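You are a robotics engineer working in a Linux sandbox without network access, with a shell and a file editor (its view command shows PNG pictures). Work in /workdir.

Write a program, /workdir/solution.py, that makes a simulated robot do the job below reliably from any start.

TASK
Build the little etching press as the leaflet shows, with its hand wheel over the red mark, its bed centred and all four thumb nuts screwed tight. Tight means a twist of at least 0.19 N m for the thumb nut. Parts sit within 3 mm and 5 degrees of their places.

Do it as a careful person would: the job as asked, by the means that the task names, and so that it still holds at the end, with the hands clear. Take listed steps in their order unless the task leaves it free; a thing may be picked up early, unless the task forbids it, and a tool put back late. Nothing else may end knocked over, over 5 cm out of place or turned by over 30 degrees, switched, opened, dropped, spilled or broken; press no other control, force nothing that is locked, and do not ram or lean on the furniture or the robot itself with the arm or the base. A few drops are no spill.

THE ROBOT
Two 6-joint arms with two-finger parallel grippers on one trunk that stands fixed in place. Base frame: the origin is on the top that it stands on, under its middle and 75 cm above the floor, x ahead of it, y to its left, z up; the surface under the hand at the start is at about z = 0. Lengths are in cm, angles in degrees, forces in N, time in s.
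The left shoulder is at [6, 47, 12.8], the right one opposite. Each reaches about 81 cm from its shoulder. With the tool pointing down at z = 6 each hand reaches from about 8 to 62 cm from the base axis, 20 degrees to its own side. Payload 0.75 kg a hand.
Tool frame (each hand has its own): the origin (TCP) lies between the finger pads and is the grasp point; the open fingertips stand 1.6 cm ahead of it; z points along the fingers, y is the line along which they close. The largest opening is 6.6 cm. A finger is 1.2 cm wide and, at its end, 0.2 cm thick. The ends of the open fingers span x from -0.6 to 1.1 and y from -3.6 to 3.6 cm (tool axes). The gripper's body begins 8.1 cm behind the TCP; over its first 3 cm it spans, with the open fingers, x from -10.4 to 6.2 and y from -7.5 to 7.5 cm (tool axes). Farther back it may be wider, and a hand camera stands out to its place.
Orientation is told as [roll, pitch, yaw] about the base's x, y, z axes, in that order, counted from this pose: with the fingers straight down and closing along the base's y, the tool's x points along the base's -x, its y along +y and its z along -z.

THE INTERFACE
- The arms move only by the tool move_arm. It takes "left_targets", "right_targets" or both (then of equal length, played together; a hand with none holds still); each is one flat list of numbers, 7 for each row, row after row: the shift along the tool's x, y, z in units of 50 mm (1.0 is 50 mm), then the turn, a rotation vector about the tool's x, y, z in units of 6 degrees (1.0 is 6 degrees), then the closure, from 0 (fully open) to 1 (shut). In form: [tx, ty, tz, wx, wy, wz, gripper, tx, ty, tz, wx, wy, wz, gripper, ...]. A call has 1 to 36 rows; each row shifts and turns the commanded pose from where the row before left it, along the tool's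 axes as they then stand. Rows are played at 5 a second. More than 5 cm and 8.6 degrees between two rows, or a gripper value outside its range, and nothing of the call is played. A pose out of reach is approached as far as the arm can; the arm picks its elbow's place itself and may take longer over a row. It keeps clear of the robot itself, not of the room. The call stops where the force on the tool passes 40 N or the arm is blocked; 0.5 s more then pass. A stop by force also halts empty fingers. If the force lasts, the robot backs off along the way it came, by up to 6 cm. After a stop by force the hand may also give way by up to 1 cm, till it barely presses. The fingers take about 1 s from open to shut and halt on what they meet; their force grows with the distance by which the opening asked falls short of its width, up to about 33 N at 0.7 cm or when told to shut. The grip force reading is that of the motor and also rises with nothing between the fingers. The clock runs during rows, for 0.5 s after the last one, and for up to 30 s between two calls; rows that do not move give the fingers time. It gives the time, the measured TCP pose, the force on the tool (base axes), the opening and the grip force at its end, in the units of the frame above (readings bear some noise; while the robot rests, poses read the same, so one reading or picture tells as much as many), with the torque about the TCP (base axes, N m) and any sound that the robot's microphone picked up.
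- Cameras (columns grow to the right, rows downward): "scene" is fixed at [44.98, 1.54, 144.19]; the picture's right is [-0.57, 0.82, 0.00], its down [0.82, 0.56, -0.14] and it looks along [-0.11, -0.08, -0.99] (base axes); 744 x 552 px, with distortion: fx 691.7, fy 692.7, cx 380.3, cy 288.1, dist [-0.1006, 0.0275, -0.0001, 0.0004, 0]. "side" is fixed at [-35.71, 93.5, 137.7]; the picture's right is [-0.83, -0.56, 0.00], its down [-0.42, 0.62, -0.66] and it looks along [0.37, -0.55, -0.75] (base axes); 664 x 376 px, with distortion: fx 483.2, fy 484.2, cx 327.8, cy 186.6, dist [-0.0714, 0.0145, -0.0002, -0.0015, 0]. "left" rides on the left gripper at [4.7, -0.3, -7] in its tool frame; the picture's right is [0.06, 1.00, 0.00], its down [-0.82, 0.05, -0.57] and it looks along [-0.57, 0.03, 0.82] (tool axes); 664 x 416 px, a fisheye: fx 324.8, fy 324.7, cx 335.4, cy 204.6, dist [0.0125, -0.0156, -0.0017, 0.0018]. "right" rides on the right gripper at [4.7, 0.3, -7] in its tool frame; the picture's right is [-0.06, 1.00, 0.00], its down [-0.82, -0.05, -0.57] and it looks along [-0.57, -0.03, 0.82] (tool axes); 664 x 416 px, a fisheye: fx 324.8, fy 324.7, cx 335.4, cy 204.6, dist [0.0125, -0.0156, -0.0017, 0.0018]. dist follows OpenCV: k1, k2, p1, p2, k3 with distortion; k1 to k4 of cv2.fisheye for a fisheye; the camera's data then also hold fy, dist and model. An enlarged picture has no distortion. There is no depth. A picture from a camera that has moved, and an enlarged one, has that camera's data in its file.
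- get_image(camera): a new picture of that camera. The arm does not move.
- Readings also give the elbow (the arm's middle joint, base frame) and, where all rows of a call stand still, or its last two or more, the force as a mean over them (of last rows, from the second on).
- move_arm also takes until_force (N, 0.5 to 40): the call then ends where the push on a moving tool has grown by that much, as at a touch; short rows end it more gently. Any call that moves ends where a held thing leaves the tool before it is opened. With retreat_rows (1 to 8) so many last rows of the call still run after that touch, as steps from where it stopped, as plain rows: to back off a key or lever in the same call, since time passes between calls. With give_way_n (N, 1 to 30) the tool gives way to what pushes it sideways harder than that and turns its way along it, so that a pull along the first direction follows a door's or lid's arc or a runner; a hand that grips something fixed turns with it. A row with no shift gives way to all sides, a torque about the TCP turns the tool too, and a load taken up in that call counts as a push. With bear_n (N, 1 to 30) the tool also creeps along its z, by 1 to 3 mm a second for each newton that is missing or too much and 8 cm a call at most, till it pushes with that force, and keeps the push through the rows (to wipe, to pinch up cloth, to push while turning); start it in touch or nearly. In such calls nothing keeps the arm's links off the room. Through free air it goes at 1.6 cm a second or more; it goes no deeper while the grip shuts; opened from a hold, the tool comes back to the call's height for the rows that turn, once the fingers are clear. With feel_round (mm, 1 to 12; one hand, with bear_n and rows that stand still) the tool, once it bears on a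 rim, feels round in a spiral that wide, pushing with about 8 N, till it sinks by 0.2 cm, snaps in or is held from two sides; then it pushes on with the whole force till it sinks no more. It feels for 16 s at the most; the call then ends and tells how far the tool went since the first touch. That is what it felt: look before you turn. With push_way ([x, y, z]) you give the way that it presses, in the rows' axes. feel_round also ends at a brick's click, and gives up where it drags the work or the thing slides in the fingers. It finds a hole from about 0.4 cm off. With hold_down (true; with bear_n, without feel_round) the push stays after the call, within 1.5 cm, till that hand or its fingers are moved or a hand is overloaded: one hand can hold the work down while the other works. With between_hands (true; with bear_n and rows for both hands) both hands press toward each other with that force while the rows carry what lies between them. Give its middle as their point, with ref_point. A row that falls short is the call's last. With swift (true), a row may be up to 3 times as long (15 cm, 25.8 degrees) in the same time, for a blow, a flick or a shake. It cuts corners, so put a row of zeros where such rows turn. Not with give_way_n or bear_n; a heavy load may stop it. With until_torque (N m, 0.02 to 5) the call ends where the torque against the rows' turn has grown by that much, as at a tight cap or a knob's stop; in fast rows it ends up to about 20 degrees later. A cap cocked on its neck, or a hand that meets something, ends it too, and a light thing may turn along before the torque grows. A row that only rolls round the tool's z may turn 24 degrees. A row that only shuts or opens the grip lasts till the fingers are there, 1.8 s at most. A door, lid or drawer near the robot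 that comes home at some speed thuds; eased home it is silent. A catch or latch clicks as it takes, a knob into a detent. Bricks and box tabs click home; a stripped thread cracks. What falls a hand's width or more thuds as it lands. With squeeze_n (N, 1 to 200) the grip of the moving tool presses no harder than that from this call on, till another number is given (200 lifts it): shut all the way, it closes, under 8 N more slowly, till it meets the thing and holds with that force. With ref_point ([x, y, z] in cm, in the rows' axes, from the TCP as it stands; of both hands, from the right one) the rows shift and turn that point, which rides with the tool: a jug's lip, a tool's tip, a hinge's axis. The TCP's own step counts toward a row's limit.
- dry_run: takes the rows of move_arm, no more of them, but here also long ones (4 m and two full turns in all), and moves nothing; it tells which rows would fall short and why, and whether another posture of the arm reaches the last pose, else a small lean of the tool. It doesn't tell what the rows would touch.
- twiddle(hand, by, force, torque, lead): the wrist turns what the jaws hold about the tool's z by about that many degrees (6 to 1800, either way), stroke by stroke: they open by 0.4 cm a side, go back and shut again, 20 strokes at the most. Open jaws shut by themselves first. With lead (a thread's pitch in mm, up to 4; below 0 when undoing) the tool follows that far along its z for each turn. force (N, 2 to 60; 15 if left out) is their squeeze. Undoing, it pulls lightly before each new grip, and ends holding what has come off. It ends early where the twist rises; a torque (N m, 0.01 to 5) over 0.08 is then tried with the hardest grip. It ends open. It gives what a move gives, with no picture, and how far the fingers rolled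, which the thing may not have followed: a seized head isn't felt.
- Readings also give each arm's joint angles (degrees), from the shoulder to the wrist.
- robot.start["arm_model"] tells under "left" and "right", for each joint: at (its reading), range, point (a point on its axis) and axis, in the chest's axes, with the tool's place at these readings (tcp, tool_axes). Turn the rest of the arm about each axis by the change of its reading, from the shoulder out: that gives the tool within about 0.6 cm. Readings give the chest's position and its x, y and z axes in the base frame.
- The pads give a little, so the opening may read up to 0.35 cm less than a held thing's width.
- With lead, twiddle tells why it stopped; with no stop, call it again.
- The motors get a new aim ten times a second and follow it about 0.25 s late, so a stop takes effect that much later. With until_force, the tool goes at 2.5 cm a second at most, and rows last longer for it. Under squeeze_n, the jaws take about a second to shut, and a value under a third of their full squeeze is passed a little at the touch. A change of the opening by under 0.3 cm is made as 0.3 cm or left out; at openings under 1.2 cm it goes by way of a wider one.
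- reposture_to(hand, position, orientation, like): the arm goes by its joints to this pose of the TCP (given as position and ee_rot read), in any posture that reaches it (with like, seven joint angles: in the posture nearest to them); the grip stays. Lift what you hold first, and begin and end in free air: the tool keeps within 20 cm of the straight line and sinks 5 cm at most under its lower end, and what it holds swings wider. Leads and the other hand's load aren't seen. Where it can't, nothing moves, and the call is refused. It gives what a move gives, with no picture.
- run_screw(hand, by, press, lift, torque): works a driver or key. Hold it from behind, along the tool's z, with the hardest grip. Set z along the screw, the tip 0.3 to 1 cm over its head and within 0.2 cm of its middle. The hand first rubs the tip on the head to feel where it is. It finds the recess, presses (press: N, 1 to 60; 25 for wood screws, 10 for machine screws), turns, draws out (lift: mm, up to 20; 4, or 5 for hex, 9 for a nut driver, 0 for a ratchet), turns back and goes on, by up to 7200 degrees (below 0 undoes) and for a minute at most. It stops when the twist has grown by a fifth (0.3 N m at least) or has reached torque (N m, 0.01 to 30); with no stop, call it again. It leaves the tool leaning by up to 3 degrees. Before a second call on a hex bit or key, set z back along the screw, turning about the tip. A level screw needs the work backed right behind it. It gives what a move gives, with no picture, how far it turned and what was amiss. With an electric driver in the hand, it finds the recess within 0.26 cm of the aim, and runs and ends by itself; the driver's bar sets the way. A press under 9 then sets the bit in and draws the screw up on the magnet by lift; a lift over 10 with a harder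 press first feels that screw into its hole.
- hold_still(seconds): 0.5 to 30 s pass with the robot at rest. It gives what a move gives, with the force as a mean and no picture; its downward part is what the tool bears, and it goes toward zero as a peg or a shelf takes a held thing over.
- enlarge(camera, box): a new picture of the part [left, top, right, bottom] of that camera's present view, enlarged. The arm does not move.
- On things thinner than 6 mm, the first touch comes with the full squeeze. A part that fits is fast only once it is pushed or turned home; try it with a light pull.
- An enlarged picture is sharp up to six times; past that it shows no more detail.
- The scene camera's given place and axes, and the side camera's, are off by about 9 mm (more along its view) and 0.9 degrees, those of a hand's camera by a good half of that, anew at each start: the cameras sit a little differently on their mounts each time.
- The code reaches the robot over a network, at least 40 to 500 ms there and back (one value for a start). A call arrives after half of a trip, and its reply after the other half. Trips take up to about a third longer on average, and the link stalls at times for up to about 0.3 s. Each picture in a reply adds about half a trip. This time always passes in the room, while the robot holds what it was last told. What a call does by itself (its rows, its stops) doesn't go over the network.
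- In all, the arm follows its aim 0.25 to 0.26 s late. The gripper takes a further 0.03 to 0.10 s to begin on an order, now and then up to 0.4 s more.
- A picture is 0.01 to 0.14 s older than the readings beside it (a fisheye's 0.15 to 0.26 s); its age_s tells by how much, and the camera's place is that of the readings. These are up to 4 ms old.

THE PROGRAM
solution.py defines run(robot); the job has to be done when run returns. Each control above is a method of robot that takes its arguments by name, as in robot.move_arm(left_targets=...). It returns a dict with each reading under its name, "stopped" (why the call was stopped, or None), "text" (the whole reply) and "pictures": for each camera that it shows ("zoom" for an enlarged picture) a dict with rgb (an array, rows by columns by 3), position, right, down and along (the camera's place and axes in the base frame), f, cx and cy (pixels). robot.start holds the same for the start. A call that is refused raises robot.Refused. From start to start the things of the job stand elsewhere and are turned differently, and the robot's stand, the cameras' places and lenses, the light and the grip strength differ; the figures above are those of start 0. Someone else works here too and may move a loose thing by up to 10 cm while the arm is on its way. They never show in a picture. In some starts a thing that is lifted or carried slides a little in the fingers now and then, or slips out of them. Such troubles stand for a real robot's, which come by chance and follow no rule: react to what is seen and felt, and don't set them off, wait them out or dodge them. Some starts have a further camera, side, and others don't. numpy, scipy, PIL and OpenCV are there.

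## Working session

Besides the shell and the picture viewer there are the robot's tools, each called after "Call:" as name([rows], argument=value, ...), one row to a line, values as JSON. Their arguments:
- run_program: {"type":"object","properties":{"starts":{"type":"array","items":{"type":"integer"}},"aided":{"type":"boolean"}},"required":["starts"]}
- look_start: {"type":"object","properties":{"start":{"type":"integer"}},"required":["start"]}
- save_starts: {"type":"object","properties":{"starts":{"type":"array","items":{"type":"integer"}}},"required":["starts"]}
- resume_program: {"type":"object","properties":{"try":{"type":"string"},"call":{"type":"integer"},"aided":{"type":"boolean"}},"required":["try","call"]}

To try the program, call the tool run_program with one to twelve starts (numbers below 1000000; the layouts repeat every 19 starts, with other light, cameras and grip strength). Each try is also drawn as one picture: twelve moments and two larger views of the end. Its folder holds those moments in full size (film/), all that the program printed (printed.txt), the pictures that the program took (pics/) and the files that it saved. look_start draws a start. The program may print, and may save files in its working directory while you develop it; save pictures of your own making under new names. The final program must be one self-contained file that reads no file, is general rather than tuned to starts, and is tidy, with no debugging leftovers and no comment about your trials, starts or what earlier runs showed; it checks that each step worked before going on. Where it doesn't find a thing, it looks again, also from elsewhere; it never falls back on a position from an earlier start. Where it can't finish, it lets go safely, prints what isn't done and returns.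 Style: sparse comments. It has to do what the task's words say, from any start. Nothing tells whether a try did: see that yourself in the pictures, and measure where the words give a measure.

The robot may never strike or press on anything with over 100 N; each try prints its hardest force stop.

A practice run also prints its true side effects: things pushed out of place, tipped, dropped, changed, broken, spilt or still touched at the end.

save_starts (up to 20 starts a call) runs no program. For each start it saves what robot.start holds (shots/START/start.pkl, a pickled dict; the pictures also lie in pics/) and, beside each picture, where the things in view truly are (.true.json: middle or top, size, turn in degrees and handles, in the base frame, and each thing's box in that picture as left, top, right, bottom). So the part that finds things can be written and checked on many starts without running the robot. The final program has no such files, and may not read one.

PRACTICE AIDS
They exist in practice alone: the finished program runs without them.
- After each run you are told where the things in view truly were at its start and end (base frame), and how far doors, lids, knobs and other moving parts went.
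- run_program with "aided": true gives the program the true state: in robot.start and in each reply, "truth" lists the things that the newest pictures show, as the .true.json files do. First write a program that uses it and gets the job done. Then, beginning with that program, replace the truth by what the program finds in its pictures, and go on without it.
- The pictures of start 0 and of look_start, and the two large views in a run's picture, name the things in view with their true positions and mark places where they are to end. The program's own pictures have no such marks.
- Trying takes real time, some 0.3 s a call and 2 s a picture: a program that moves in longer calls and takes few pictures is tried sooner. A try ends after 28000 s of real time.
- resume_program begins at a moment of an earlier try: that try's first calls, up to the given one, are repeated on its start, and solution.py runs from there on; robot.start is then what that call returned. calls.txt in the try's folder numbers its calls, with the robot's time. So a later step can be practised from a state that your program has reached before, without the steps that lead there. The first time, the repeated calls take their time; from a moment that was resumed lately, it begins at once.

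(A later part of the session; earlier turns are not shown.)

```bash
cd /workdir && sed -n 300,570p src/60_job.py && cat dev/trace.py
```

```text
            best = Fit(views, thing.shape, thing.T, loose(seat.play, 0.7), others=others)
            if best.score < 0.6:
                rivals = [Fit(views, thing.shape, shifted(thing.T, rise * Z), loose((0.2, 0.2, 0.3), 4.0), others=others)
                          for rise in np.arange(0, seat.entry + 0.7, 0.6)]
                rivals = [fit for fit in rivals if fit.score > best.score + 0.07 and fit.T[2, 3] > best.T[2, 3] - 0.15]
                best = max(rivals + [best], key=lambda fit: fit.score * fit.count / (fit.count + 12))
            if best.count > 30 and best.score > 0.45 - 0.05 * i and (np.abs(gap(inv(thing.T) @ best.T, frame())) <= seat.slack).all():
                self.fitted, thing.seated, seat.thing = None, True, thing
                return
        self.fitted, thing.T = None, best.T
        if best.score < 0.42:
            self.lost(thing)

    def measure(self, arm, thing, prior):
        """Renews the pose of a part in the press. Gives its place in the base's frame."""
        views = arm.study(apply(thing.T, thing.shape.hull))
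        error = self.base_seen(arm, views)
        fit = Fit(views, thing.shape, error @ thing.T, prior, others=[(other, error @ T) for other, T in self.space.placed([thing])])
        if fit.score < 0.35:
            raise Stopped(f"the {thing.kind.name} is not seen")
        thing.T = inv(error) @ fit.T
        return fit.T[:3, 3], (inv(self.space.B) @ thing.T)[:3, 3]

    # handling

    def holds(self):
        """Whether the load is still between the fingers; if not, it is looked for."""
        load = self.load
        if load.arm.read("grip_width") > load.width - 0.75:
            return True
        self.load, load.thing.T = None, load.pose
        self.back_off(load.arm)
        if norm((self.space.B @ self.seat.T - load.thing.T)[:2, 3]) < 2:
            self.space.things.append(load.thing)
            self.fitted = load.thing
        else:
            self.search(load.thing.kind, load.thing.T[:3, 3] * [1, 1, 0])
        return False

    def pick(self, move):
        arm, thing = move.arm, move.stop.thing
        tips = corners((0, -move.opening / 2, TIP), (1, move.opening / 2, TIP))
        arm.grip(move.opening)
        top = min(apply(thing.T, thing.shape.hull)[:, 2].max() - apply(move.above(0), tips)[:, 2].min(), 3.0)
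        arm.lower(move.above(top + 0.5), tips, 2.0)
        arm.settle(move.above(top + 0.5), tips, (0.15, 0.15, 0.3))
        if all(arm.lower(move.above(height), tips, 1.0) for height in [top - 1] * int(top > move.rise + 1.8) + [move.rise]):
            arm.settle(move.above(move.rise), tips, (0.25, 0.25, 0.15), 2)
            if abs(arm.grip(0) + 0.1 - move.width) < 0.45:
                held = inv(arm.pose) @ thing.T
                held[1, 3] = 0
                self.load = Load(arm, thing, inv(held), move.width)
                self.space.take(thing)
        if not self.load:
            self.failures.append((arm, move.above(0)))
            arm.grip(move.opening)
        arm.bias[:] = 0
        arm.glide(move.hover, 1.2)
        thing.misses += not self.load
        if thing.misses > 2 and not self.load:
            self.lost(thing)

    def release(self, move):
        load, self.load = self.load, None
        load.thing.T = load.pose
        self.space.things.append(load.thing)
        load.arm.grip(move.opening)
        load.arm.bias[:] = 0
        here = load.arm.pose
        load.arm.glide(shifted(here, (move.hover[2, 3] - here[2, 3]) * Z), 1.2)

    def put_down(self, move):
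        arm, hull = move.arm, apply(inv(move.tool), self.load.thing.shape.hull)
        if arm.lower(move.above(2.4), hull, 2.0) and arm.lower(move.above(0.9), hull, 1.5):
            arm.settle(move.above(0.9), hull, (0.3, 0.3, 0.25))
            arm.lower(move.above(-0.15), hull, 0.6)
        self.release(move)

    def set_aside(self):
        move = Plan(self.space, self.seat, [], self.load, []).aside()
        self.travel(move.arm, move.hover)
        self.put_down(move)

    def insert(self, move):
        """Lines the load up over its seat, lowers it by steps and lets it go. Where it catches on the way, it is lifted and tried again."""
        arm, seat, shape = move.arm, self.seat, self.load.thing.shape
        low = apply(move.pose, shape.hull)[:, 2] < move.pose[2, 3] - 0.2
        points = apply(inv(move.tool), shape.hull[low] * [0.75, 0.75, 1])

        def at(height, aside=O):
            return shifted(self.error @ move.above(height), aside)

        steps = [*np.arange(seat.entry - 1, move.rise + 0.3, -2.0), move.rise]
        arm.lower(at(seat.entry + 0.35), points, 1.5)
        arm.settle(at(seat.entry + 0.35), points, (0.07, 0.07, 0.22), 12)
        if arm.lower(at(steps.pop(0)), points, 0.4):
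            for aside in [O, O, *circle(O, Z, 0.08, 3)[0]]:
                while steps and arm.lower(at(steps[0], aside), points, 0.6):
                    steps.pop(0)
                if not steps:
                    if seat.kind in (BLOCK, BAR):    # their play on the posts goes outward, away from the rollers' ends
                        arm.glide(at(move.rise, 0.035 * seat.T[1, 3] * self.space.B[:3, 1]))
                    self.fitted = self.load.thing
                    return self.release(move)
                arm.bias[:] = 0
                arm.glide(at((arm.pose - at(0))[2, 3] + 0.6), 0.8)
                arm.settle(at((arm.pose - at(0))[2, 3]), points, (0.07, 0.07, 0.3), 3)
        self.failures.append((arm, move.above(0)))
        arm.bias[:] = 0
        arm.glide(move.hover, 1.2)

    def approach(self, move):
        """Goes over a stop and looks at the part to be taken, or at the one in the hand."""
        arm = move.arm
        self.travel(arm, move.hover)
        self.looked = move.stop.thing or self.load
        if not self.load:
            self.refind(arm, self.looked)
        elif self.holds():
            views = self.inspect()
            self.error = self.base_seen(arm, views) if views and move.stop.seat else frame()
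            self.load.thing.misses += not views
            if not views and self.load.thing.misses % 2:
                self.set_aside()

    def step(self):
        """Does the next thing toward filling the seat."""
        space, seat = self.space, self.seat
        if self.load and not self.holds():
            return
        if self.fitted:
            return self.check_seat()
        things = [thing for thing in space.things if thing.kind is seat.kind and not thing.seated]
        if not self.load and not things:
            if not self.search(seat.kind):
                raise Unfinished(f"no {seat.kind.name} was found that the fingers can take")
            return
        things = list(filter(space.on_base, things)) or things
        moves = Plan(space, seat, things, self.load, self.failures).moves
        if not moves and not self.load and self.looked is not things[0]:
            self.looked = things[0]
            for arm in self.sides(things[0].T[:3, 3]):
                return self.refind(arm, things[0])
        awkward = not moves and not self.load and seat.kind.small
        if awkward:    # a small part can be taken from any side, as if it stood upright, and laid in the open
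            things[0].T = frame(things[0].T[:3, 3])
            moves = Plan(space, seat, things, None, self.failures).moves
        if not moves:
            return self.set_aside() if self.load else self.lost(things[0])
        move = moves[0]
        try:
            if self.looked is not (move.stop.thing or self.load) or not alike(move.hover, move.arm.pose):
                return self.approach(move)
            self.looked = None
            (self.pick if not self.load else self.insert if move.stop.seat else self.put_down)(move)
        except Stopped:
            self.failures.append((move.arm, move.above(0)))
            raise
        if self.load and awkward:
            self.set_aside()

    def fill(self, seat):
        """Brings a part to its seat, a step at a time, and plans anew after each look."""
        self.seat, self.failures, self.doubts, self.losses = seat, [], [], 0
        for _ in range(70):
            try:
                self.step()
            except Stopped:
                self.looked = None
                for arm in self.out:
                    self.back_off(arm)
            if seat.thing:
                return
            if self.losses > 7:
                break
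        raise Unfinished(f"a {seat.kind.name} could not be put in its place")

    def tighten(self, seat):
        """Turns a nut down stroke by stroke, slowly for the last two turns, till it has taken well over the twist asked for."""
        nut, twist_wanted, wrung = seat.thing, 0.36, False
        arm = self.nearest(nut.T[:3, 3])
        R = rot(Z * (heading(nut.T[:3, 3] - arm.shoulder) + 150)) @ DOWN
        for _ in range(30):
            try:
                arm.grip(3.8)
                if norm((arm.pose - nut.T)[:2, 3]) < 0.5:
                    arm.roll(-150 - arm.q[5])
                else:
                    self.back_off(arm)
                    self.travel(arm, frame(nut.T[:3, 3] + 4 * Z, R))
                middle, place = self.measure(arm, nut, loose((0.1, 0.1, 0.2), 1.0))
                height = place[2] - NUT_SEAT
                if wrung and height < 0.15:
                    seat.tight = True
                    return self.back_off(arm)
                T = frame(middle + 1.3 * Z - 0.1 * R[:, 0], R)
                if norm((arm.pose - T)[:2, 3]) > 1 or (arm.pose - T)[2, 3] > 0.6 and not arm.lower(T, [O], 1.5):
                    raise Stopped("the fingers are not round the nut")
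                arm.settle(T, [O], (0.12, 0.12, 0.15))
                by, pace = (285, 23.9) if height > 0.2 else (175, 5)
                if abs(arm.grip(0) - 2.25) < 0.3 and not arm.roll(by, pace, until_torque=0.2):
                    wrung = any(arm.roll(3) and arm.read("ft_torque")[2] > twist_wanted for _ in range(12))
                    twist_wanted = max(twist_wanted - 0.03, 0.28)
            except Stopped:
                arm.grip(3.8)
                self.back_off(arm)
        raise Unfinished("a thumb nut would not go tight")

    def centre_bed(self):
        """Looks whether the bed is still centred, and else slides it back by its near end."""
        space, bed = self.space, next(seat.thing for seat in self.seats if seat.kind is BED)
        arm, tips = self.nearest(space.B[:3, 3]), [TIP * Z]
        for _ in range(6):
            end = space.B @ frame((-8.5, 0, 5.95), DOWN)
            try:
                arm.grip(OPEN)
                self.travel(arm, shifted(end, 8 * Z))
                middle, place = self.measure(arm, bed, loose((0.5, 0.06, 0.05), 0.5, space.B))
                if abs(place[0]) < 0.2:
                    return
                end = shifted(end, middle - apply(space.B, (0, 0, place[2])))
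                arm.lower(shifted(end, 1.3 * Z), tips, 2.0)
                arm.settle(shifted(end, 1.3 * Z), tips, (0.3, 0.12, 0.25))
                if arm.lower(end, tips, 1.0):
                    arm.grip(0)
                    arm.settle(shifted(arm.pose, -place[0] * space.B[:3, 0]), tips, (0.06, 0.3, 0.3))
            except Stopped:
                pass
            arm.grip(OPEN)
            self.back_off(arm)
        raise Unfinished("the bed is not centred")

    def build(self):
        self.explore()
        for seat in self.seats:
            self.fill(seat)
            if seat.kind is NUT:
                self.tighten(seat)
            if seat.kind is BED or seat is self.seats[-1]:
                self.centre_bed()

    def finish(self):
        for _ in range(3):
            with contextlib.suppress(Stopped):
                if self.load:
                    self.set_aside()
        for arm in self.arms * 2:
            try:
                if arm in self.out:
                    self.park(arm)
            except Stopped:
                self.back_off(arm)


def run(robot):
    job = Job(robot)
    try:
        job.build()
    except (Unfinished, Stopped) as trouble:
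        missing = ", ".join(seat.kind.name for seat in job.seats if not seat.thing) or "nothing"
        slack = sum(seat.kind is NUT and not seat.tight for seat in job.seats)
        print(f"Not finished: {trouble}. Not in place: {missing}. Nuts not tight: {slack}.")
    job.finish()
import pickle, time, traceback
np.set_printoptions(precision=2, suppress=True, linewidth=220)
class Dev: job = None; depth = 0; fits = []; n = 0; f = None; pics = 0; truth = {}
def log(*a):
    if Dev.f is None: Dev.f = open('log.txt', 'w')
    print(f"{Dev.job.link.last['clock'] if Dev.job else 0:6.0f} c{Dev.n}", ' ' * Dev.depth, *a, file=Dev.f, flush=True)
def pose_s(T): return f"{T[:3, 3]} yaw{heading(T[:3, 0]):.0f} tilt{angle(T[:3, 2], Z):.1f}"
_fit = Fit.__init__
def fit_init(self, *a, **k): _fit(self, *a, **k); Dev.fits.append(self)
Fit.__init__ = fit_init
import resource
LIMIT = 2900
_call = Link.call
def call(self, control, **k):
    if self.last['clock'] > LIMIT: raise SystemError('too long')
    r = _call(self, control, **k); Dev.n += 1
    if r.get('stopped') or any('out of reach' in key for key in r): log('STOP', control, (r.get('stopped') or '')[:150], [(key, str(r[key])[:150]) for key in r if 'reach' in key])
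    for t in r.get('truth') or []: Dev.truth.setdefault(t['name'], []).append((Dev.n, t))
    for key in r:
        if 'sound' in key or 'heard' in key: log('SOUND', r[key])
    return r
Link.call = call
def draw(v, fits):
    im = np.ascontiguousarray(v.rgb[..., ::-1]).copy()
    for f in fits:
        t = Trace(v, f.shape, f.T, f.T[:3, 3], f.others, f.x[-1] * f.SWELL)
        if len(t.uv) > 3:
            for u, o, s in zip(t.uv, *t.measure(3)): cv2.circle(im, tuple((u * 16).round().astype(int)), 20, (0, 255, 0) if s > .4 and abs(o) < 1 else (255, 0, 255), -1, cv2.LINE_AA, 4)
    return im
def pack(v): return dict(png=cv2.imencode('.png', v.rgb)[1], T=v.T, f=v.f, c=v.c, dist=v.dist, fisheye=v.fisheye, blind=[(s.hull[:, 1].__abs__().min() * 2, T) for s, T in v.blind])
def kind_of(shape): return ([k.name for k in KINDS + (BASE,) if k.shape is shape] + [k.name + '+' for k in KINDS if k.cradled and k.cradled.shape is shape] + ['notch' if shape is NOTCH else 'press'])[0]
def report(tag, fits):
    best = {}
    for f in fits:
        if f.shape not in best or f.score > best[f.shape].score: best[f.shape] = f
    for s, f in best.items(): log(f'  fit {kind_of(s)} {f.score:.2f} n{f.count} d{gap(f.T, f.start)} s{f.x[-1] * 4:.0f} all', *[f'{g.score:.2f}' for g in fits if g.shape is s][:14])
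    views = max((f.views for f in fits), key=len, default=[])
    if views:
        name = f'v{Dev.n:04d}_{tag}'
        cv2.imwrite(name + '.jpg', np.vstack([draw(v, best.values()) for v in views[:2]]))
        pickle.dump(dict(views=[pack(v) for v in views], fits=[dict(kind=kind_of(f.shape), T=f.T, start=f.start, score=f.score, others=[(kind_of(s), T) for s, T in f.others if any(k.shape is s for k in KINDS + (BASE,))]) for f in best.values()]), open(name + '.pkl', 'wb'))
def wrap(cls, name, before=None, after=None, fits=False):
    inner = getattr(cls, name)
    def outer(self, *a, **k):
        if before: log(name, before(self, *a, **k))
        n = len(Dev.fits); Dev.depth += 1
        try: r = inner(self, *a, **k)
        except Exception as e: log(name, 'RAISED', repr(e)); raise
        finally: Dev.depth -= 1
        if fits: report(name, Dev.fits[n:]); del Dev.fits[n:]
        if after: log(name, '->', after(self, r, *a, **k))
        return r
    setattr(cls, name, outer)
NAMES = {'bearing block': BLOCK, 'lower press roller': LOWER, 'thin bed roller': THIN, 'spacer sleeve': SLEEVE, 'press bed': BED, 'top press roller': TOP, 'bridge bar': BAR, 'thumb nut': NUT}
def true(job, thing, T=None):
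    T = thing.T if T is None else T; base = [(round(c[0] - 32.85) + 27.85, c[1] - 18.5) for k, v in Dev.truth.items() if k.startswith('lower') for c in [v[0][1]['centre']]]
    ts = [t for k, v in Dev.truth.items() if NAMES.get(k) is thing.kind for n, t in v if n > Dev.n - 3]
    if not ts or not base: return ''
    c = apply(T, (thing.shape.hull.min(0) + thing.shape.hull.max(0)) / 2); off = np.r_[job.space.B[:2, 3] - base[0], 0]
    t = min(ts, key=lambda t: norm(t['centre'] + off - c)); d = t['centre'] + off - c
    return f" TRUE {d.round(1)} t{t.get('tilt')}" if norm(d) < 4 else ''
def mv(m): return f"{m.arm.name} ({m.pose[0, 3]:.1f},{m.pose[1, 3]:.1f},{m.pose[2, 3]:.1f}) l{angle(m.hover[:3, 2], -Z):.0f} e{m.arm.body.joints(m.hover)[0, 2]:.0f} r{m.rise:.2f} o{m.opening}"
_job = Job.__init__
def job_init(self, robot):
    Dev.start = dict(robot.start, pictures={k: dict(v, rgb=np.zeros_like(v['rgb'])[:, :, :1].astype(np.uint8).copy()) for k, v in robot.start['pictures'].items() if k in ('left', 'right')})
    _job(self, robot); Dev.job = self
Job.__init__ = job_init
def save(job):
    sp = job.space; Dev.fits.clear()
    d = dict(last={k: v for k, v in job.link.last.items() if k != 'pictures'}, start=Dev.start, n=Dev.n,
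        arms=[dict(x=a.body.x, sightings=a.body.sightings, **{k: getattr(a, k) for k in ('closure', 'order', 'aim', 'way', 'bias')}) for a in job.arms],
        out=[a in job.out for a in job.arms], space={k: getattr(sp, k) for k in ('B', 'outer', 'far')}, table=np.packbits(sp.table), heights=np.round(sp.heights * 10).astype(np.uint8),
        things=[(t.kind.name, t.T, t.seated, t.cradled) for t in sp.things], cradles=[([k.name for k in KINDS if k.cradle is s][0], T) for s, T in sp.vacant], tight=[s.tight for s in job.seats],
        seats=[sp.things.index(s.thing) if s.thing else None for s in job.seats],
        load=job.load and (job.arms.index(job.load.arm), job.load.thing.kind.name, job.load.grasp, job.load.width))
    pickle.dump(d, open(f'ck{Dev.n:04d}.pkl', 'wb'))
def restore(robot, file):
    d = pickle.load(open(file, 'rb')); K = {k.name: k for k in KINDS}
    class Old: start = d['start']
    job = Job(Old); sp = job.space; Dev.start = d['start']; Dev.n = d['n']
    job.link.robot = robot; job.link.last.update(d['last']); job.link.last.update({k: v for k, v in robot.start.items() if k != 'pictures'})
    for a, e in zip(job.arms, d['arms']): a.body.set(e.pop('x')); a.body.sightings = e.pop('sightings'); a.__dict__.update(e)
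    job.out = {a for a, o in zip(job.arms, d['out']) if o}; sp.__dict__.update(d['space'])
    sp.table = np.unpackbits(d['table']).reshape(Chart.SIZE) > 0; sp.heights = d['heights'] / 10; sp.mat = sp.heights > 0
    sp.inland = (cv2.erode(np.uint8(sp.table | (Chart.apart(sp.stand) < 2.5)), disc(3)) > 0) & sp.table & (Chart.grid[..., 0] > -1)
    for name, T, seated, *c in d['things']: sp.things.append(Thing(K[name], T, *c)); sp.things[-1].seated = seated
    sp.vacant = [(K[n].cradle, T) for n, T in d['cradles']]
    for s, t in zip(job.seats, d.get('tight', [])): s.tight = t
    for s, i in zip(job.seats, d['seats']): s.thing = None if i is None else sp.things[i]
    if d['load']: i, name, g, w = d['load']; job.load = Load(job.arms[i], Thing(K[name], frame()), g, w)
    return job
wrap(Job, 'fill', lambda s, seat: (save(s), f'======== {seat.kind.name} {seat.T[:3, 3]} cpu{time.process_time():.0f} MB{resource.getrusage(0).ru_maxrss >> 10}')[1])
wrap(Job, 'calibrate', None, lambda s, r, arm: f'{arm.name} {len(r)} views x {arm.body.x} B {pose_s(s.space.B)}')
wrap(Job, 'spot_base', None, lambda s, r, v: (Dev.fits.clear(), r and f'{r.score:.2f} n{r.count}')[1])
wrap(Job, 'measure', None, lambda s, r, arm, t, p: f'{t.kind.name} {r[1] - (t.kind is NUT) * NUT_SEAT * Z} yaw {heading(t.T[:3, 0]) % 30:.0f}', True)
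wrap(Job, 'tighten', lambda s, seat: (save(s), '-------- tighten')[1])
wrap(Job, 'centre_bed', lambda s: (save(s), '-------- bed')[1])
wrap(Job, 'set_aside', lambda s: 'ASIDE')
wrap(Job, 'finish', lambda s: '')
wrap(Arm, 'roll', None, lambda s, r, by, *a, **k: f'{by:.0f} {r} j6 {s.q[5]:.1f} w {s.read("grip_width")} F {s.read("wrist_force")} {s.read("ft_torque")}')
wrap(Job, 'survey', None, lambda s, r, *a, **k: len(r))
wrap(Job, 'search', lambda s, kind, near=None: f'SEARCH {kind.name} {near}')
wrap(Job, 'back_off', lambda s, arm: f'BACK {arm.name}')
wrap(Job, 'go'); wrap(Job, 'sides', lambda s, t: 'SIDES'); wrap(Job, 'release', lambda s, m: '')
wrap(Job, 'recognise', None, lambda s, r, arm, t, d=False: f'{r} ' + 'DOUBTFUL ' * d + pose_s(t.T) + true(s, t), True)
wrap(Job, 'inspect', None, lambda s, r: f'{r is not None} held {inv(s.load.grasp)[:3, 3]} w{s.load.arm.read("grip_width")}', True)
wrap(Space, 'rebase', lambda s, T: f'REBASE {pose_s(T)}')
wrap(Job, 'base_seen', None, lambda s, r, arm, v: gap(r @ s.space.B @ frame(10 * Z), s.space.B @ frame(10 * Z)), True)
wrap(Job, 'check_seat', lambda s: setattr(Dev, 'thing', s.fitted) or '', lambda s, r: f'{"SEATED" if Dev.thing.seated else "NOT SEATED"} {(inv(s.space.B) @ Dev.thing.T)[:3, 3] - s.seat.T[:3, 3]}' + true(s, Dev.thing), True)
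wrap(Job, 'pick', lambda s, m: mv(m), lambda s, r, m: f'{"ok" if s.load else "MISSED"} w{m.arm.read("grip_width")}')
wrap(Job, 'put_down', lambda s, m: mv(m))
wrap(Job, 'insert', lambda s, m: mv(m), lambda s, r, m: 'in' if s.fitted else 'BLOCKED')
wrap(Arm, 'lower', None, lambda s, r, *a: 'ok' if r else 'CAUGHT')
wrap(Arm, 'glide', None, lambda s, r, T, *a, **k: f'z{T[2, 3]:.2f} miss {gap(T, s.pose)} F{np.array(s.read("wrist_force"))}')
wrap(Plan, '__init__', None, lambda s, r, *a: f'plan {s.cost:.1f} ' + ' | '.join(mv(m) for m in s.moves))
_find = Chart.find
def find(self, kind, count, area, heights, known, hint=None, fallen=False):
    n = len(Dev.fits); r = _find(self, kind, count, area, heights, known, hint, fallen)
    if hint is None:
        rest = max([f.score for f in Dev.fits[n:] if all(norm(f.T[:2, 3] - g.T[:2, 3]) > 2 for g in r)] + [0])
        log('find', kind.name, 'FALLEN' * fallen, f'next {rest:.2f}', *[f'| {f.worth:.2f} {pose_s(f.T)}' for f in r]); del Dev.fits[n:]
        im = self.rgb[..., ::-1].astype(np.uint8).copy(); im[~area] //= 3
        for m, c in ((heights > 0, (255, 0, 0)), (self.apart(list(known) + [(kind.shape, f.T) for f in r]) == 0, (0, 0, 255))): cv2.drawContours(im, cv2.findContours(m.astype(np.uint8), cv2.RETR_LIST, cv2.CHAIN_APPROX_NONE)[0], -1, c, 1)
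        cv2.imwrite(f'chart{Dev.n:04d}.jpg', im[::-1, ::-1])
    return r
Chart.find = find
_run = run
RESUME = None
def resumed(robot):
    job = restore(robot, RESUME)
    try:
        for seat in job.seats:
            job.seat = seat
            if not seat.thing: job.fill(seat); fresh = True
            else: fresh = False
            if seat.kind is NUT and not seat.tight: job.tighten(seat)
            if seat.kind is BED and fresh or seat is job.seats[-1]: job.centre_bed()
    except (Unfinished, Stopped) as e: log('UNFINISHED', e); print('UNFINISHED', e)
    job.finish()
def run(robot):
    try: (resumed if RESUME else _run)(robot)
    except Exception: log(traceback.format_exc()); print('CRASH', traceback.format_exc()[-600:])
    log('END', time.process_time())
```

```bash
cd /workdir && cat dev/nuts.py dev/lg.sh dev/ed.py; python3 dev/nuts.py '020_start2*' | cut -c1-250 | head -30; ls runs | tail -12; W=170 bash dev/lg.sh 020_start21 1 2 | head -3; grep -n "tighten" runs/020_start21/log.txt
```

```text
import sys,re,glob
import numpy as np
for f in sorted(glob.glob(f'/workdir/runs/{sys.argv[1]}/log.txt')):
    L=open(f).read().split('\n'); out=[]; cur=None
    for l in L:
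        if '-------- tighten' in l: cur=[]; out.append((l.split()[1],cur))
        elif '========' in l or '-------- bed' in l: cur=None
        elif cur is not None:
            m=re.search(r'measure -> thumb nut \[(.*?)\]',l)
            if m: cur.append('h%.2f'%float(m.group(1).split()[2]))
            m=re.search(r'roll -> (\d+) (True|False) j6 (\S+) w (\S+) F \[(.*?)\] \[(.*?)\]',l)
            if m and float(m.group(4))<3:
                F=np.array(eval(m.group(5))); t=eval(m.group(6))[2]
                if m.group(1)=='3': cur.append('t%.2f'%t)
                elif m.group(2)=='False': cur.append('STOP@%d'%(float(m.group(3))+150))
                else: cur.append('F%.0f'%np.hypot(*F[:2]))
            if 'REBASE' in l: cur.append('**REBASE**')
            if 'RAISED' in l and 'roll' in l: cur.append('!!'+l.split('RAISED')[1][10:50])
    print(f.split('/')[-2])
    for c,o in out: print('  ',c,' '.join(o))
#!/bin/bash
# lg.sh run from to [all]
f=/workdir/runs/$1/log.txt
if [ -z "$4" ]; then pat="glide ->\|lower -> ok\|roll ->\|base_seen ->\|fit base\|spot_base"; else pat="XXXX"; fi
awk -v a=$2 -v b=$3 '{c=substr($2,2)+0; if (c>=a && c<=b) print}' $f | grep -v "$pat" | sed 's/__init__ -> //; s/stopped in //; s/  */ /g' | cut -c1-${W:-175}
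def sub(file, old, new):
    file = [f for f in __import__('glob').glob('/workdir/src/*.py') + __import__('glob').glob('/workdir/dev/*.py') if f.split('/')[-1].startswith(file)][0]
    s = open(file).read(); assert s.count(old) == 1, (file, old[:80], s.count(old)); open(file, 'w').write(s.replace(old, new))
def cut(file, start, end, new):
    file = [f for f in __import__('glob').glob('/workdir/src/*.py') + __import__('glob').glob('/workdir/dev/*.py') if f.split('/')[-1].startswith(file)][0]
    s = open(file).read(); assert s.count(start) == 1, (file, start, s.count(start)); i = s.index(start); j = s.index(end, i) if end else len(s); open(file, 'w').write(s[:i] + new + s[j:])
020_start21
   c696 h0.79 F5 h0.63 F7 h0.53 F6 h0.43 F4 h0.34 F4 h0.23 F2 h0.15 F4 h0.09 F5 h0.02 STOP@163 t0.34 t0.39 h-0.04
   c812 h0.71 F1 h0.64 F7 h0.54 F10 h0.46 F1 h0.36 F4 h0.26 F2 h0.16 F6 h0.09 F6 **REBASE** h0.06 h0.04 STOP@149 t0.33 t0.37 h-0.00
   c954 h0.75 F5 h0.67 F6 h0.58 F10 h0.48 F3 h0.38 F8 h0.28 F4 **REBASE** h0.20 F10 h0.11 F5 h0.06 F7 h-0.01 !!stopped in row 26 (right hand): the held **REBASE** h-0.00 h-0.00 STOP@28 t0.35 t0.35 t0.38 h0.00
   c1151 h0.73 F4 h0.65 F1 h0.56 F2 **REBASE** h0.44 h0.44 F5 h0.38 F8 h0.25 F6 h0.14 F2 h0.08 F12 h0.01 STOP@125 t0.26 t0.32 t0.38 **REBASE** h-0.02
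020_start22
   c724 h0.71 F2 h0.67 F2 h0.55 F6 h0.45 F4 h0.34 F5 h0.31 F7 h0.17 F3 h0.10 F1 h0.04 F1 h0.03 STOP@7 t0.43 h-0.03
   c871 h0.73 F6 h0.64 F3 h0.51 F6 h0.41 F9 h0.31 F10 h0.24 F2 h0.16 F6 **REBASE** h0.11 h0.13 F4 h0.06 F5 h-0.02 STOP@9 t0.37 h-0.03
   c1014 h0.73 F2 h0.72 F3 h0.66 F1 h0.54 F3 h0.48 F1 h0.37 F3 h0.29 F4 h0.19 F6 h0.11 F6 h0.03 STOP@127 t0.32 t0.35 t0.41 h0.00
   c1160 h0.77 F5 h0.72 F2 **REBASE** h0.63 h0.62 F9 h0.54 F9 h0.48 F0 h0.34 F4 h0.26 F2 **REBASE** h0.14 h0.17 F4 h0.12 F1 h0.03 STOP@160 t0.35 t0.37 h-0.02
018_start9
019_start6
020_start10
020_start11
020_start12
020_start21
020_start22
020_start32
020_start36
020_start44
020_start7
020_start8
853:  1007 c696  tighten -------- tighten
971:  1166 c812  tighten -------- tighten
1107:  1363 c954  tighten -------- tighten
1303:  1636 c1151  tighten -------- tighten
```

```bash
cd /workdir && cat src/50_plan.py
```

```text
# ---------------------------------------------------------------- free space

CRUISE = 14.5    # the hand and its load travel above this height


class Space:
    """What the arms have to keep clear of."""

    def __init__(self, arms):
        self.arms, self.things, self.B = arms, [], None
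        self.outer, self.far = 59.5, 52.0
        self.table, self.inland = np.ones((2, *Chart.SIZE), bool)    # inland: not at the table's edge or the leaflet's
        self.mat, self.heights = np.zeros((2, *Chart.SIZE))
        stand = Shape().drum(O, 40 * Z, 5.0)
        for arm in arms:
            foot = arm.shoulder * [1, 1, 0]
            stand.drum(foot, foot + 0.6 * Z, 10.5).drum(foot, foot + 17 * Z, 7.8)
        self.stand, self.vacant = [(stand, frame())], []

    def placed(self, skip=()):
        base = [] if self.B is None else [(BASE.shape, self.B)]
        return base + [(thing.shape, thing.T) for thing in self.things if thing not in skip]

    def cradles(self):
        return self.vacant + [(thing.kind.cradle, thing.T) for thing in self.things if thing.cradled]

    def missing(self, kind):
        return kind.count - sum(thing.kind is kind for thing in self.things)

    def wants(self, thing):
        return self.missing(thing.kind) and all(norm((other.T - thing.T)[:3, 3]) > 1.2 for other in self.things)

    def add(self, thing):
        self.things.append(thing)
        reach = apply(thing.T, thing.shape.hull)
        self.far, self.outer = max(self.far, reach[:, 0].max() + 2), max(self.outer, np.abs(reach[:, 1]).max() + 4.5)

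    def take(self, thing):
        self.things.remove(thing)
        self.vacant += [(thing.kind.cradle, thing.T)] * thing.cradled
        thing.cradled = False

    def on_base(self, thing):
        return (np.abs((inv(self.B) @ thing.T)[:2, 3]) < [10, 7.5]).all()

    def press(self):
        """The base with the parts that are in their seats."""
        shape = Shape().include(BASE.shape)
        for thing in self.things:
            if thing.seated:
                shape.include(thing.shape, inv(self.B) @ thing.T)
        return shape

    def rebase(self, T):
        """Sets the base flat at T, with what is on it."""
        B = frame((*T[:2, 3], PLATE), rot(Z * heading(T[:3, 0])))
        for thing in filter(self.on_base, self.things):
            thing.T = B @ inv(self.B) @ thing.T
        self.B, self.heights = B, np.where(Chart.apart([(BASE.shape, B)]) == 0, PLATE, MAT * self.mat)

    def height(self, shape, poses):
        hull = shape.hull @ poses[..., :3, :3].swapaxes(-1, -2) + poses[..., None, :3, 3]
        return (hull[..., 2] - self.heights[Chart.cell(hull)]).min(-1)

    def room(self, arm, Q):
        """How much room the joint limits, the elbow, the forearm and the arm's foot leave; below 0 where there is none."""
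        Q = np.atleast_2d(Q)
        lo = np.maximum(arm.limits[0] + 3, [-180, -180, 17, -110, 18, -180])
        hi = np.minimum(arm.limits[1] - 3, [180, 180, 155, 110, 180, 180])
        waist, upper, fore = np.radians([Q[:, 0], Q[:, 1], Q[:, 1] + Q[:, 2]])
        out, up = arm.lengths[0] * np.cos(upper), arm.shoulder[2] - arm.lengths[0] * np.sin(upper)
        room = np.where(out < 0, self.outer - 7.5 - arm.side * (arm.shoulder[1] + out * np.sin(waist)), 9)
        posts = [] if self.B is None else [(apply(self.B, (x, y, POST_TOP)), 0.4) for x in (-3, 3) for y in (-5, 5)]
        for top, r in [(99 * Z, 5.0)] + posts:
            x, y, _ = top - arm.shoulder
            along, aside = x * np.cos(waist) + y * np.sin(waist) - out, y * np.cos(waist) - x * np.sin(waist)
            run = np.clip(along / np.maximum(np.cos(fore), 0.05), 0, arm.lengths[1])
            room = np.minimum(room, np.maximum(np.hypot(along - run * np.cos(fore), aside) - r, up - run * np.sin(fore) - top[2]) - 4)
        T = forward(np.nan_to_num(Q), arm.lengths)
        sideways, outward = np.einsum("nij,ni->jn", T[:, :2, 1:3], unit(T[:, :2, 3]))
        low = T[:, 2, 3] + arm.shoulder[2]
        needed = 11.1 + 5 * np.abs(sideways) + np.interp(outward, (-0.55, -0.3, 0.2), (0, 0.6, 8)) * np.interp(low, (4, 8), (1, 0.3))
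        room = np.minimum(room, np.maximum(2 * (norm(T[:, :2, 3]) - needed), low - 11))
        return np.nan_to_num(np.minimum(np.minimum(Q - lo, hi - Q).min(1) / 3, room), nan=-9)

    def clearance(self, shape, poses, skip=(), cap=1.5):
        """How far a shape at each of the poses stays from the things and from the edges of the work place."""
        poses = np.reshape(poses, (-1, 4, 4))
        points = np.concatenate([apply(T, other.skin) for other, T in self.stand + self.cradles() + self.placed(skip)])
        hull = shape.hull @ poses[:, :3, :3].transpose(0, 2, 1) + poses[:, None, :3, 3]
        points = points[((points > hull.min((0, 1)) - cap) & (points < hull.max((0, 1)) + cap)).all(1)]
        slope = (self.far + 0.7 * hull[..., 2] - hull[..., 0]) * 0.8
        clear = np.minimum(slope, self.outer - np.abs(hull[..., 1])).min(1).clip(max=cap)
        for i, T in enumerate(poses):
            near = points[((points > hull[i].min(0) - cap) & (points < hull[i].max(0) + cap)).all(1)]
            if len(near) and clear[i] > 0:
                clear[i] = min(clear[i], shape.distance(apply(inv(T), near), cap).min())
        return clear

    def spots(self, count=5):
        """Free places on the table that both arms reach."""
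        P = np.array([(x, y, 0.0) for x in np.arange(8, 40, 2) for y in np.arange(-24, 25, 3)])
        points = np.concatenate([apply(T, shape.skin) for shape, T in self.stand + self.cradles() + self.placed()])
        points = points[points[:, 2] < 5][:, :2]
        ring = Chart.cell(P[:, None] + circle(O, Z, 3.5, 12)[0])
        worth = np.array([min(norm(points - p[:2]).min(), 9) for p in P])
        worth -= 0.3 * np.max([norm(P - arm.shoulder) for arm in self.arms], 0)
        worth -= 99 * ((np.ptp(self.heights[ring], axis=1) > 0) | ~self.table[ring].all(1))
        found = []
        for _ in range(count):
            found.append(P[worth.argmax()] + Z * self.heights[Chart.cell(P[worth.argmax()])])
            worth -= 20 * (norm(P - found[-1]) < 4.5)
        return found

    def route(self, arm, shape, goal):
        """A path of joint angles to goal that goes up and over everything, or None."""
        a, b, _ = arm.lengths

        def polar(q):
            upper, fore = np.radians([q[1], q[1] + q[2]])
            return np.r_[q[0], a * np.cos(upper) + b * np.cos(fore), -a * np.sin(upper) - b * np.sin(fore), q[3], q[1] + q[2] + q[4], q[5]]

        def joints(P):
            elbow = np.arccos(np.clip((P[:, 1] ** 2 + P[:, 2] ** 2 - a * a - b * b) / (2 * a * b), -1, 1))
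            shoulder = np.degrees(-np.arctan2(P[:, 2], P[:, 1]) - np.arctan2(b * np.sin(elbow), a + b * np.cos(elbow)))
            return np.c_[P[:, 0], shoulder, np.degrees(elbow), P[:, 3], P[:, 4] - shoulder - np.degrees(elbow), P[:, 5]]

        def lowest(P):
            T = arm.body.poses(joints(P))
            return (T[:, 2, :3] @ shape.hull.T).min(1) + T[:, 2, 3]

        def raised(p, height, near=29):
            h = p[2] + max(height - lowest(p[None])[0], 0)
            p = np.r_[p[0], np.clip(p[1], near, np.sqrt((a + b - 1.2) ** 2 - h * h)), h, p[3:]]
            p[4] -= max(0, joints(p[None])[0, 4] - arm.limits[1, 4] + 6)
            return p

        def stray(p, by):
            return p + max(by, 0) * RNG.normal(size=6) * [12, 5, 0, 15, 15, 40]

        def spare(Q):
            poses = arm.body.poses(Q)
            return np.minimum(self.clearance(shape, poses), self.height(shape, poses))

        def path(*points):
            steps = [3 + int(norm(d * [0.6, 0.8, 0.8, 0.3, 0.3, 0.15])) for d in np.diff(points, axis=0)]
            return joints(np.concatenate([np.linspace(p, n, count)[1:] for p, n, count in zip(points, points[1:], steps)]))

        def free(Q, *ends):
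            ends = joints(np.array(ends))
            return self.room(arm, Q).min() > self.room(arm, ends).min(initial=0) - 0.5 and spare(Q).min() >= spare(ends).min(initial=1) - 0.15

        def exits(p):
            for i in range(70):
                end = raised(stray(p, (i - 3) / 30), CRUISE + 3 * (i // 2 % 2), max(29 - i // 4, 22))
                way = [p, np.r_[p[:2], p[2] + i % 2 * (end[2] - p[2]) / 2, p[3:]], end]
                if free(path(*way), p):
                    yield way

        first, last = polar(arm.q), polar(goal)
        near = norm(arm.body.poses(goal)[0, :3, 3] - arm.pose[:3, 3]) < 8
        if (near or lowest(np.linspace(first, last, 9)).min() > CRUISE) and free(path(first, last), first, last):
            return path(first, last)
        for i, out, back in zip(range(24), itertools.cycle(exits(first)), itertools.cycle(exits(last))):
            middle = [raised(stray((out[-1] + back[-1]) / 2, i / 20), CRUISE + RNG.uniform(0, 6))] * (i > 3)
            if free(path(out[-1], *middle, back[-1]), out[-1], back[-1]):
                return path(*out, *middle, *back[::-1])
        return None


# ---------------------------------------------------------------- grasps

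class Move:
    """One visit of a hand to a stop: the part's pose there, the tool's, and the opening to come or leave with."""

    def __init__(self, stop, arm, pose, tool, width, opening, up):
        self.stop, self.arm, self.pose, self.tool = stop, arm, pose, tool
        self.width, self.opening, self.up = width, opening, up
        self.hover = self.above(stop.lift)

    def above(self, height):
        return shifted(self.pose @ self.tool, self.up * height)


class Stop:
    """A place where a part is taken or left, with a cost for each of its poses there and each hold (arm and grasp)."""

    def __init__(self, plan, T, lift, thing=None, seat=None):
        self.plan, self.space, self.lift, self.thing, self.seat = plan, plan.space, lift, thing, seat
        if thing and thing.kind.small and abs(T[2, 2]) > 0.98:    # near an arm's foot only a grasp square to the arm fits
            out = min((T[:3, 3] - arm.body.foot[:3, 3] for arm in self.space.arms), key=norm)
            T = T @ frame(R=rot(Z * heading(out @ T[:3, :3])))
        self.poses, self.moves = T @ plan.kind.turns, {}
        tools = self.poses[:, None] @ plan.grasps
        self.ups = np.broadcast_to(Z, (*tools.shape[:2], 3))
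        if thing and not thing.cradled and not self.space.on_base(thing):
            self.ups = tools[..., :3, 2] / np.minimum(tools[..., 2, 2:3], -0.1)
        elif thing:
            self.ups = unit(Z - tools[..., :3, 1] * tools[..., 2, 1:2])
        hovers = tools.copy()
        hovers[..., :3, 3] += lift * self.ups
        lean = np.degrees(np.arccos(np.clip(-tools[..., 2, 2], -1, 1)))
        screwed = seat is not None and seat.kind is NUT
        ok = (lean < (8 if screwed else 58)) & (np.abs(tools[..., 2, 1]) < 0.25)
        cost = np.full((len(self.poses), 2, len(plan.grasps)), np.inf)
        for i, arm in enumerate(self.space.arms if ok.any() else ()):
            low, high = arm.body.joints(tools[ok]), arm.body.joints(hovers[ok])
            room = np.minimum(self.space.room(arm, low), self.space.room(arm, high))
            price = (lean[ok] / (18 if seat else 25)) ** 2 + (np.clip(48 - high[:, 2], 0, 99) / 18) ** 2 + np.interp(room, (0, 0.7, 3), (2, 0.7, 0))
            price += (high[:, 5] + 180) / 60 if screwed else 0
            price += 0.4 * ~alike(hovers[ok], arm.pose) * bool(seat or thing)
            price += sum(2.5 * alike(tools[ok], T) for other, T in plan.failures if other is arm)
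            cost[:, i][ok] = np.where(room > 0, price, np.inf)
        self.cost = cost.reshape(len(self.poses), -1)

    def move(self, hold):
        """The cheapest way to use a hold here, or None if a look at its way in has just made it dearer."""
        key = self.cost[:, hold].argmin(), hold
        if key not in self.moves:
            self.moves[key], more = self.weigh(*key)
            self.cost[key] += more
            if more > 0.05:
                return None
        return self.moves[key]

    def weigh(self, k, hold):
        space, plan = self.space, self.plan
        i, g = divmod(hold, len(plan.grasps))
        pose, width = self.poses[k], plan.widths[g]
        T, up = pose @ plan.grasps[g], self.ups[k, g]
        heights = np.r_[0.1, 0.35, 0.6, 0.9, 1.3, np.arange(2, self.lift + 0.5)]
        path = np.array([shifted(T, up * h) for h in heights])
        best = None, np.inf
        for margin in (0.8, 0.45) if self.thing else (0.45,):
            opening = round(min(width + 2 * margin, OPEN), 1)
            clear = space.clearance(hand_shape(opening), path, plan.things if self.seat else [self.thing])
            if self.seat:
                clear = np.minimum.accumulate(clear[::-1])[::-1][:5 if self.seat.threaded else 2]
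                prices = np.where(clear > 0.03, 1.2 * heights[:len(clear)] + 6 * np.clip(0.6 - clear, 0, 1) ** 2, np.inf)
                rise, price = heights[prices.argmin()], prices.min()
            else:
                lowest = space.height(plan.kind.shape, pose)
                rise = max(0, 0.12 + np.clip(lowest, -0.3, 0) - space.height(hand_shape(opening), T))
                price = 5 * rise + 4 * np.clip(0.9 - clear.min(), 0, 1) ** 2 + 0.5 * (margin < 0.5 and self.thing is not None)
                if rise > 0.5 or clear.min() < 0.03:
                    price = np.inf
                if not self.thing and (abs(lowest) > 0.05 or space.clearance(plan.kind.shape, pose)[0] < 1.4):
                    price = np.inf
            if price < best[1]:
                move = Move(self, space.arms[i], pose, plan.grasps[g], width, opening, up)
                move.rise = rise
                best = move, price
        return best


def alike(poses, T):
    return (norm(poses[..., :3, 3] - T[:3, 3]) < 2.5) & (np.sum(poses[..., :3, :3] * T[:3, :3], (-1, -2)) > 2.85)


class Plan:
    """The cheapest chain of grasps that takes a part to its seat, by way of the table to turn it or to change hands."""

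    RELAY = 4.0

    def __init__(self, space, seat, things, load, failures):
        self.space, self.kind, self.things, self.failures = space, seat.kind, things, failures
        self.grasps = np.array(self.kind.grasps + ([load.grasp] if load else []))
        self.widths = self.kind.widths + ([load.width] if load else [])
        self.held = (space.arms.index(load.arm) + 1) * len(self.grasps) - 1 if load else None
        self.stops = [Stop(self, space.B @ seat.T, seat.lift, seat=seat)]
        self.sources = [] if load else [Stop(self, thing.T, self.lift(thing), thing) for thing in things]
        self.moves, self.cost = self.search()
        if self.cost > self.RELAY + 1:
            self.stops += self.relays(self.kind.rests)
            self.moves, self.cost = self.search()

    def lift(self, thing):
        return max(5.5, self.space.on_base(thing) * (PLATE + POST_TOP + 1.4 - apply(thing.T, thing.shape.hull)[:, 2].min()))

    def relays(self, rests):
        return [Stop(self, self.kind.lying(rest, *spot, yaw), 5.0) for spot in self.space.spots()
                for rest in rests for yaw in self.kind.yaws(rest, 30)]

    def aside(self):
        """The cheapest way to lay the load on the table: flat if that can be done, else as it hangs."""
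        for rests in (self.kind.rests, [DOWN @ self.grasps[-1, :3, :3].T]):
            stops = self.relays(rests)
            while np.isfinite(costs := [stop.cost[:, self.held].min() for stop in stops]).any():
                if move := stops[np.argmin(costs)].move(self.held):
                    return move
        raise Stopped("no free place")

    def search(self):
        least = np.array([stop.cost.min(0) for stop in self.stops])
        while True:
            value = np.r_[0, np.full(len(least) - 1, np.inf)]
            for _ in range(5):
                onward = (least + value[:, None]).min(0)
                value[1:] = self.RELAY + (least[1:] + onward).min(1, initial=np.inf)
            if self.sources:
                totals = np.array([source.cost.min(0) + onward for source in self.sources])
                source, hold = np.unravel_index(totals.argmin(), totals.shape)
                total, moves = totals.min(), [(self.sources[source], hold)]
            else:
                hold, total, moves = self.held, onward[self.held], []
            if total > 60:
                return [], np.inf
            visited = []
            while 0 not in visited and len(visited) < 5:
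                visited.append((least[:, hold] + value).argmin())
                moves.append((self.stops[visited[-1]], hold))
                if visited[-1]:
                    hold = (least[visited[-1]] + onward).argmin()
                    moves.append((self.stops[visited[-1]], hold))
            moves = [stop.move(hold) for stop, hold in moves]
            if all(moves):
                return moves, total
            least[visited] = [self.stops[i].cost.min(0) for i in visited]
```

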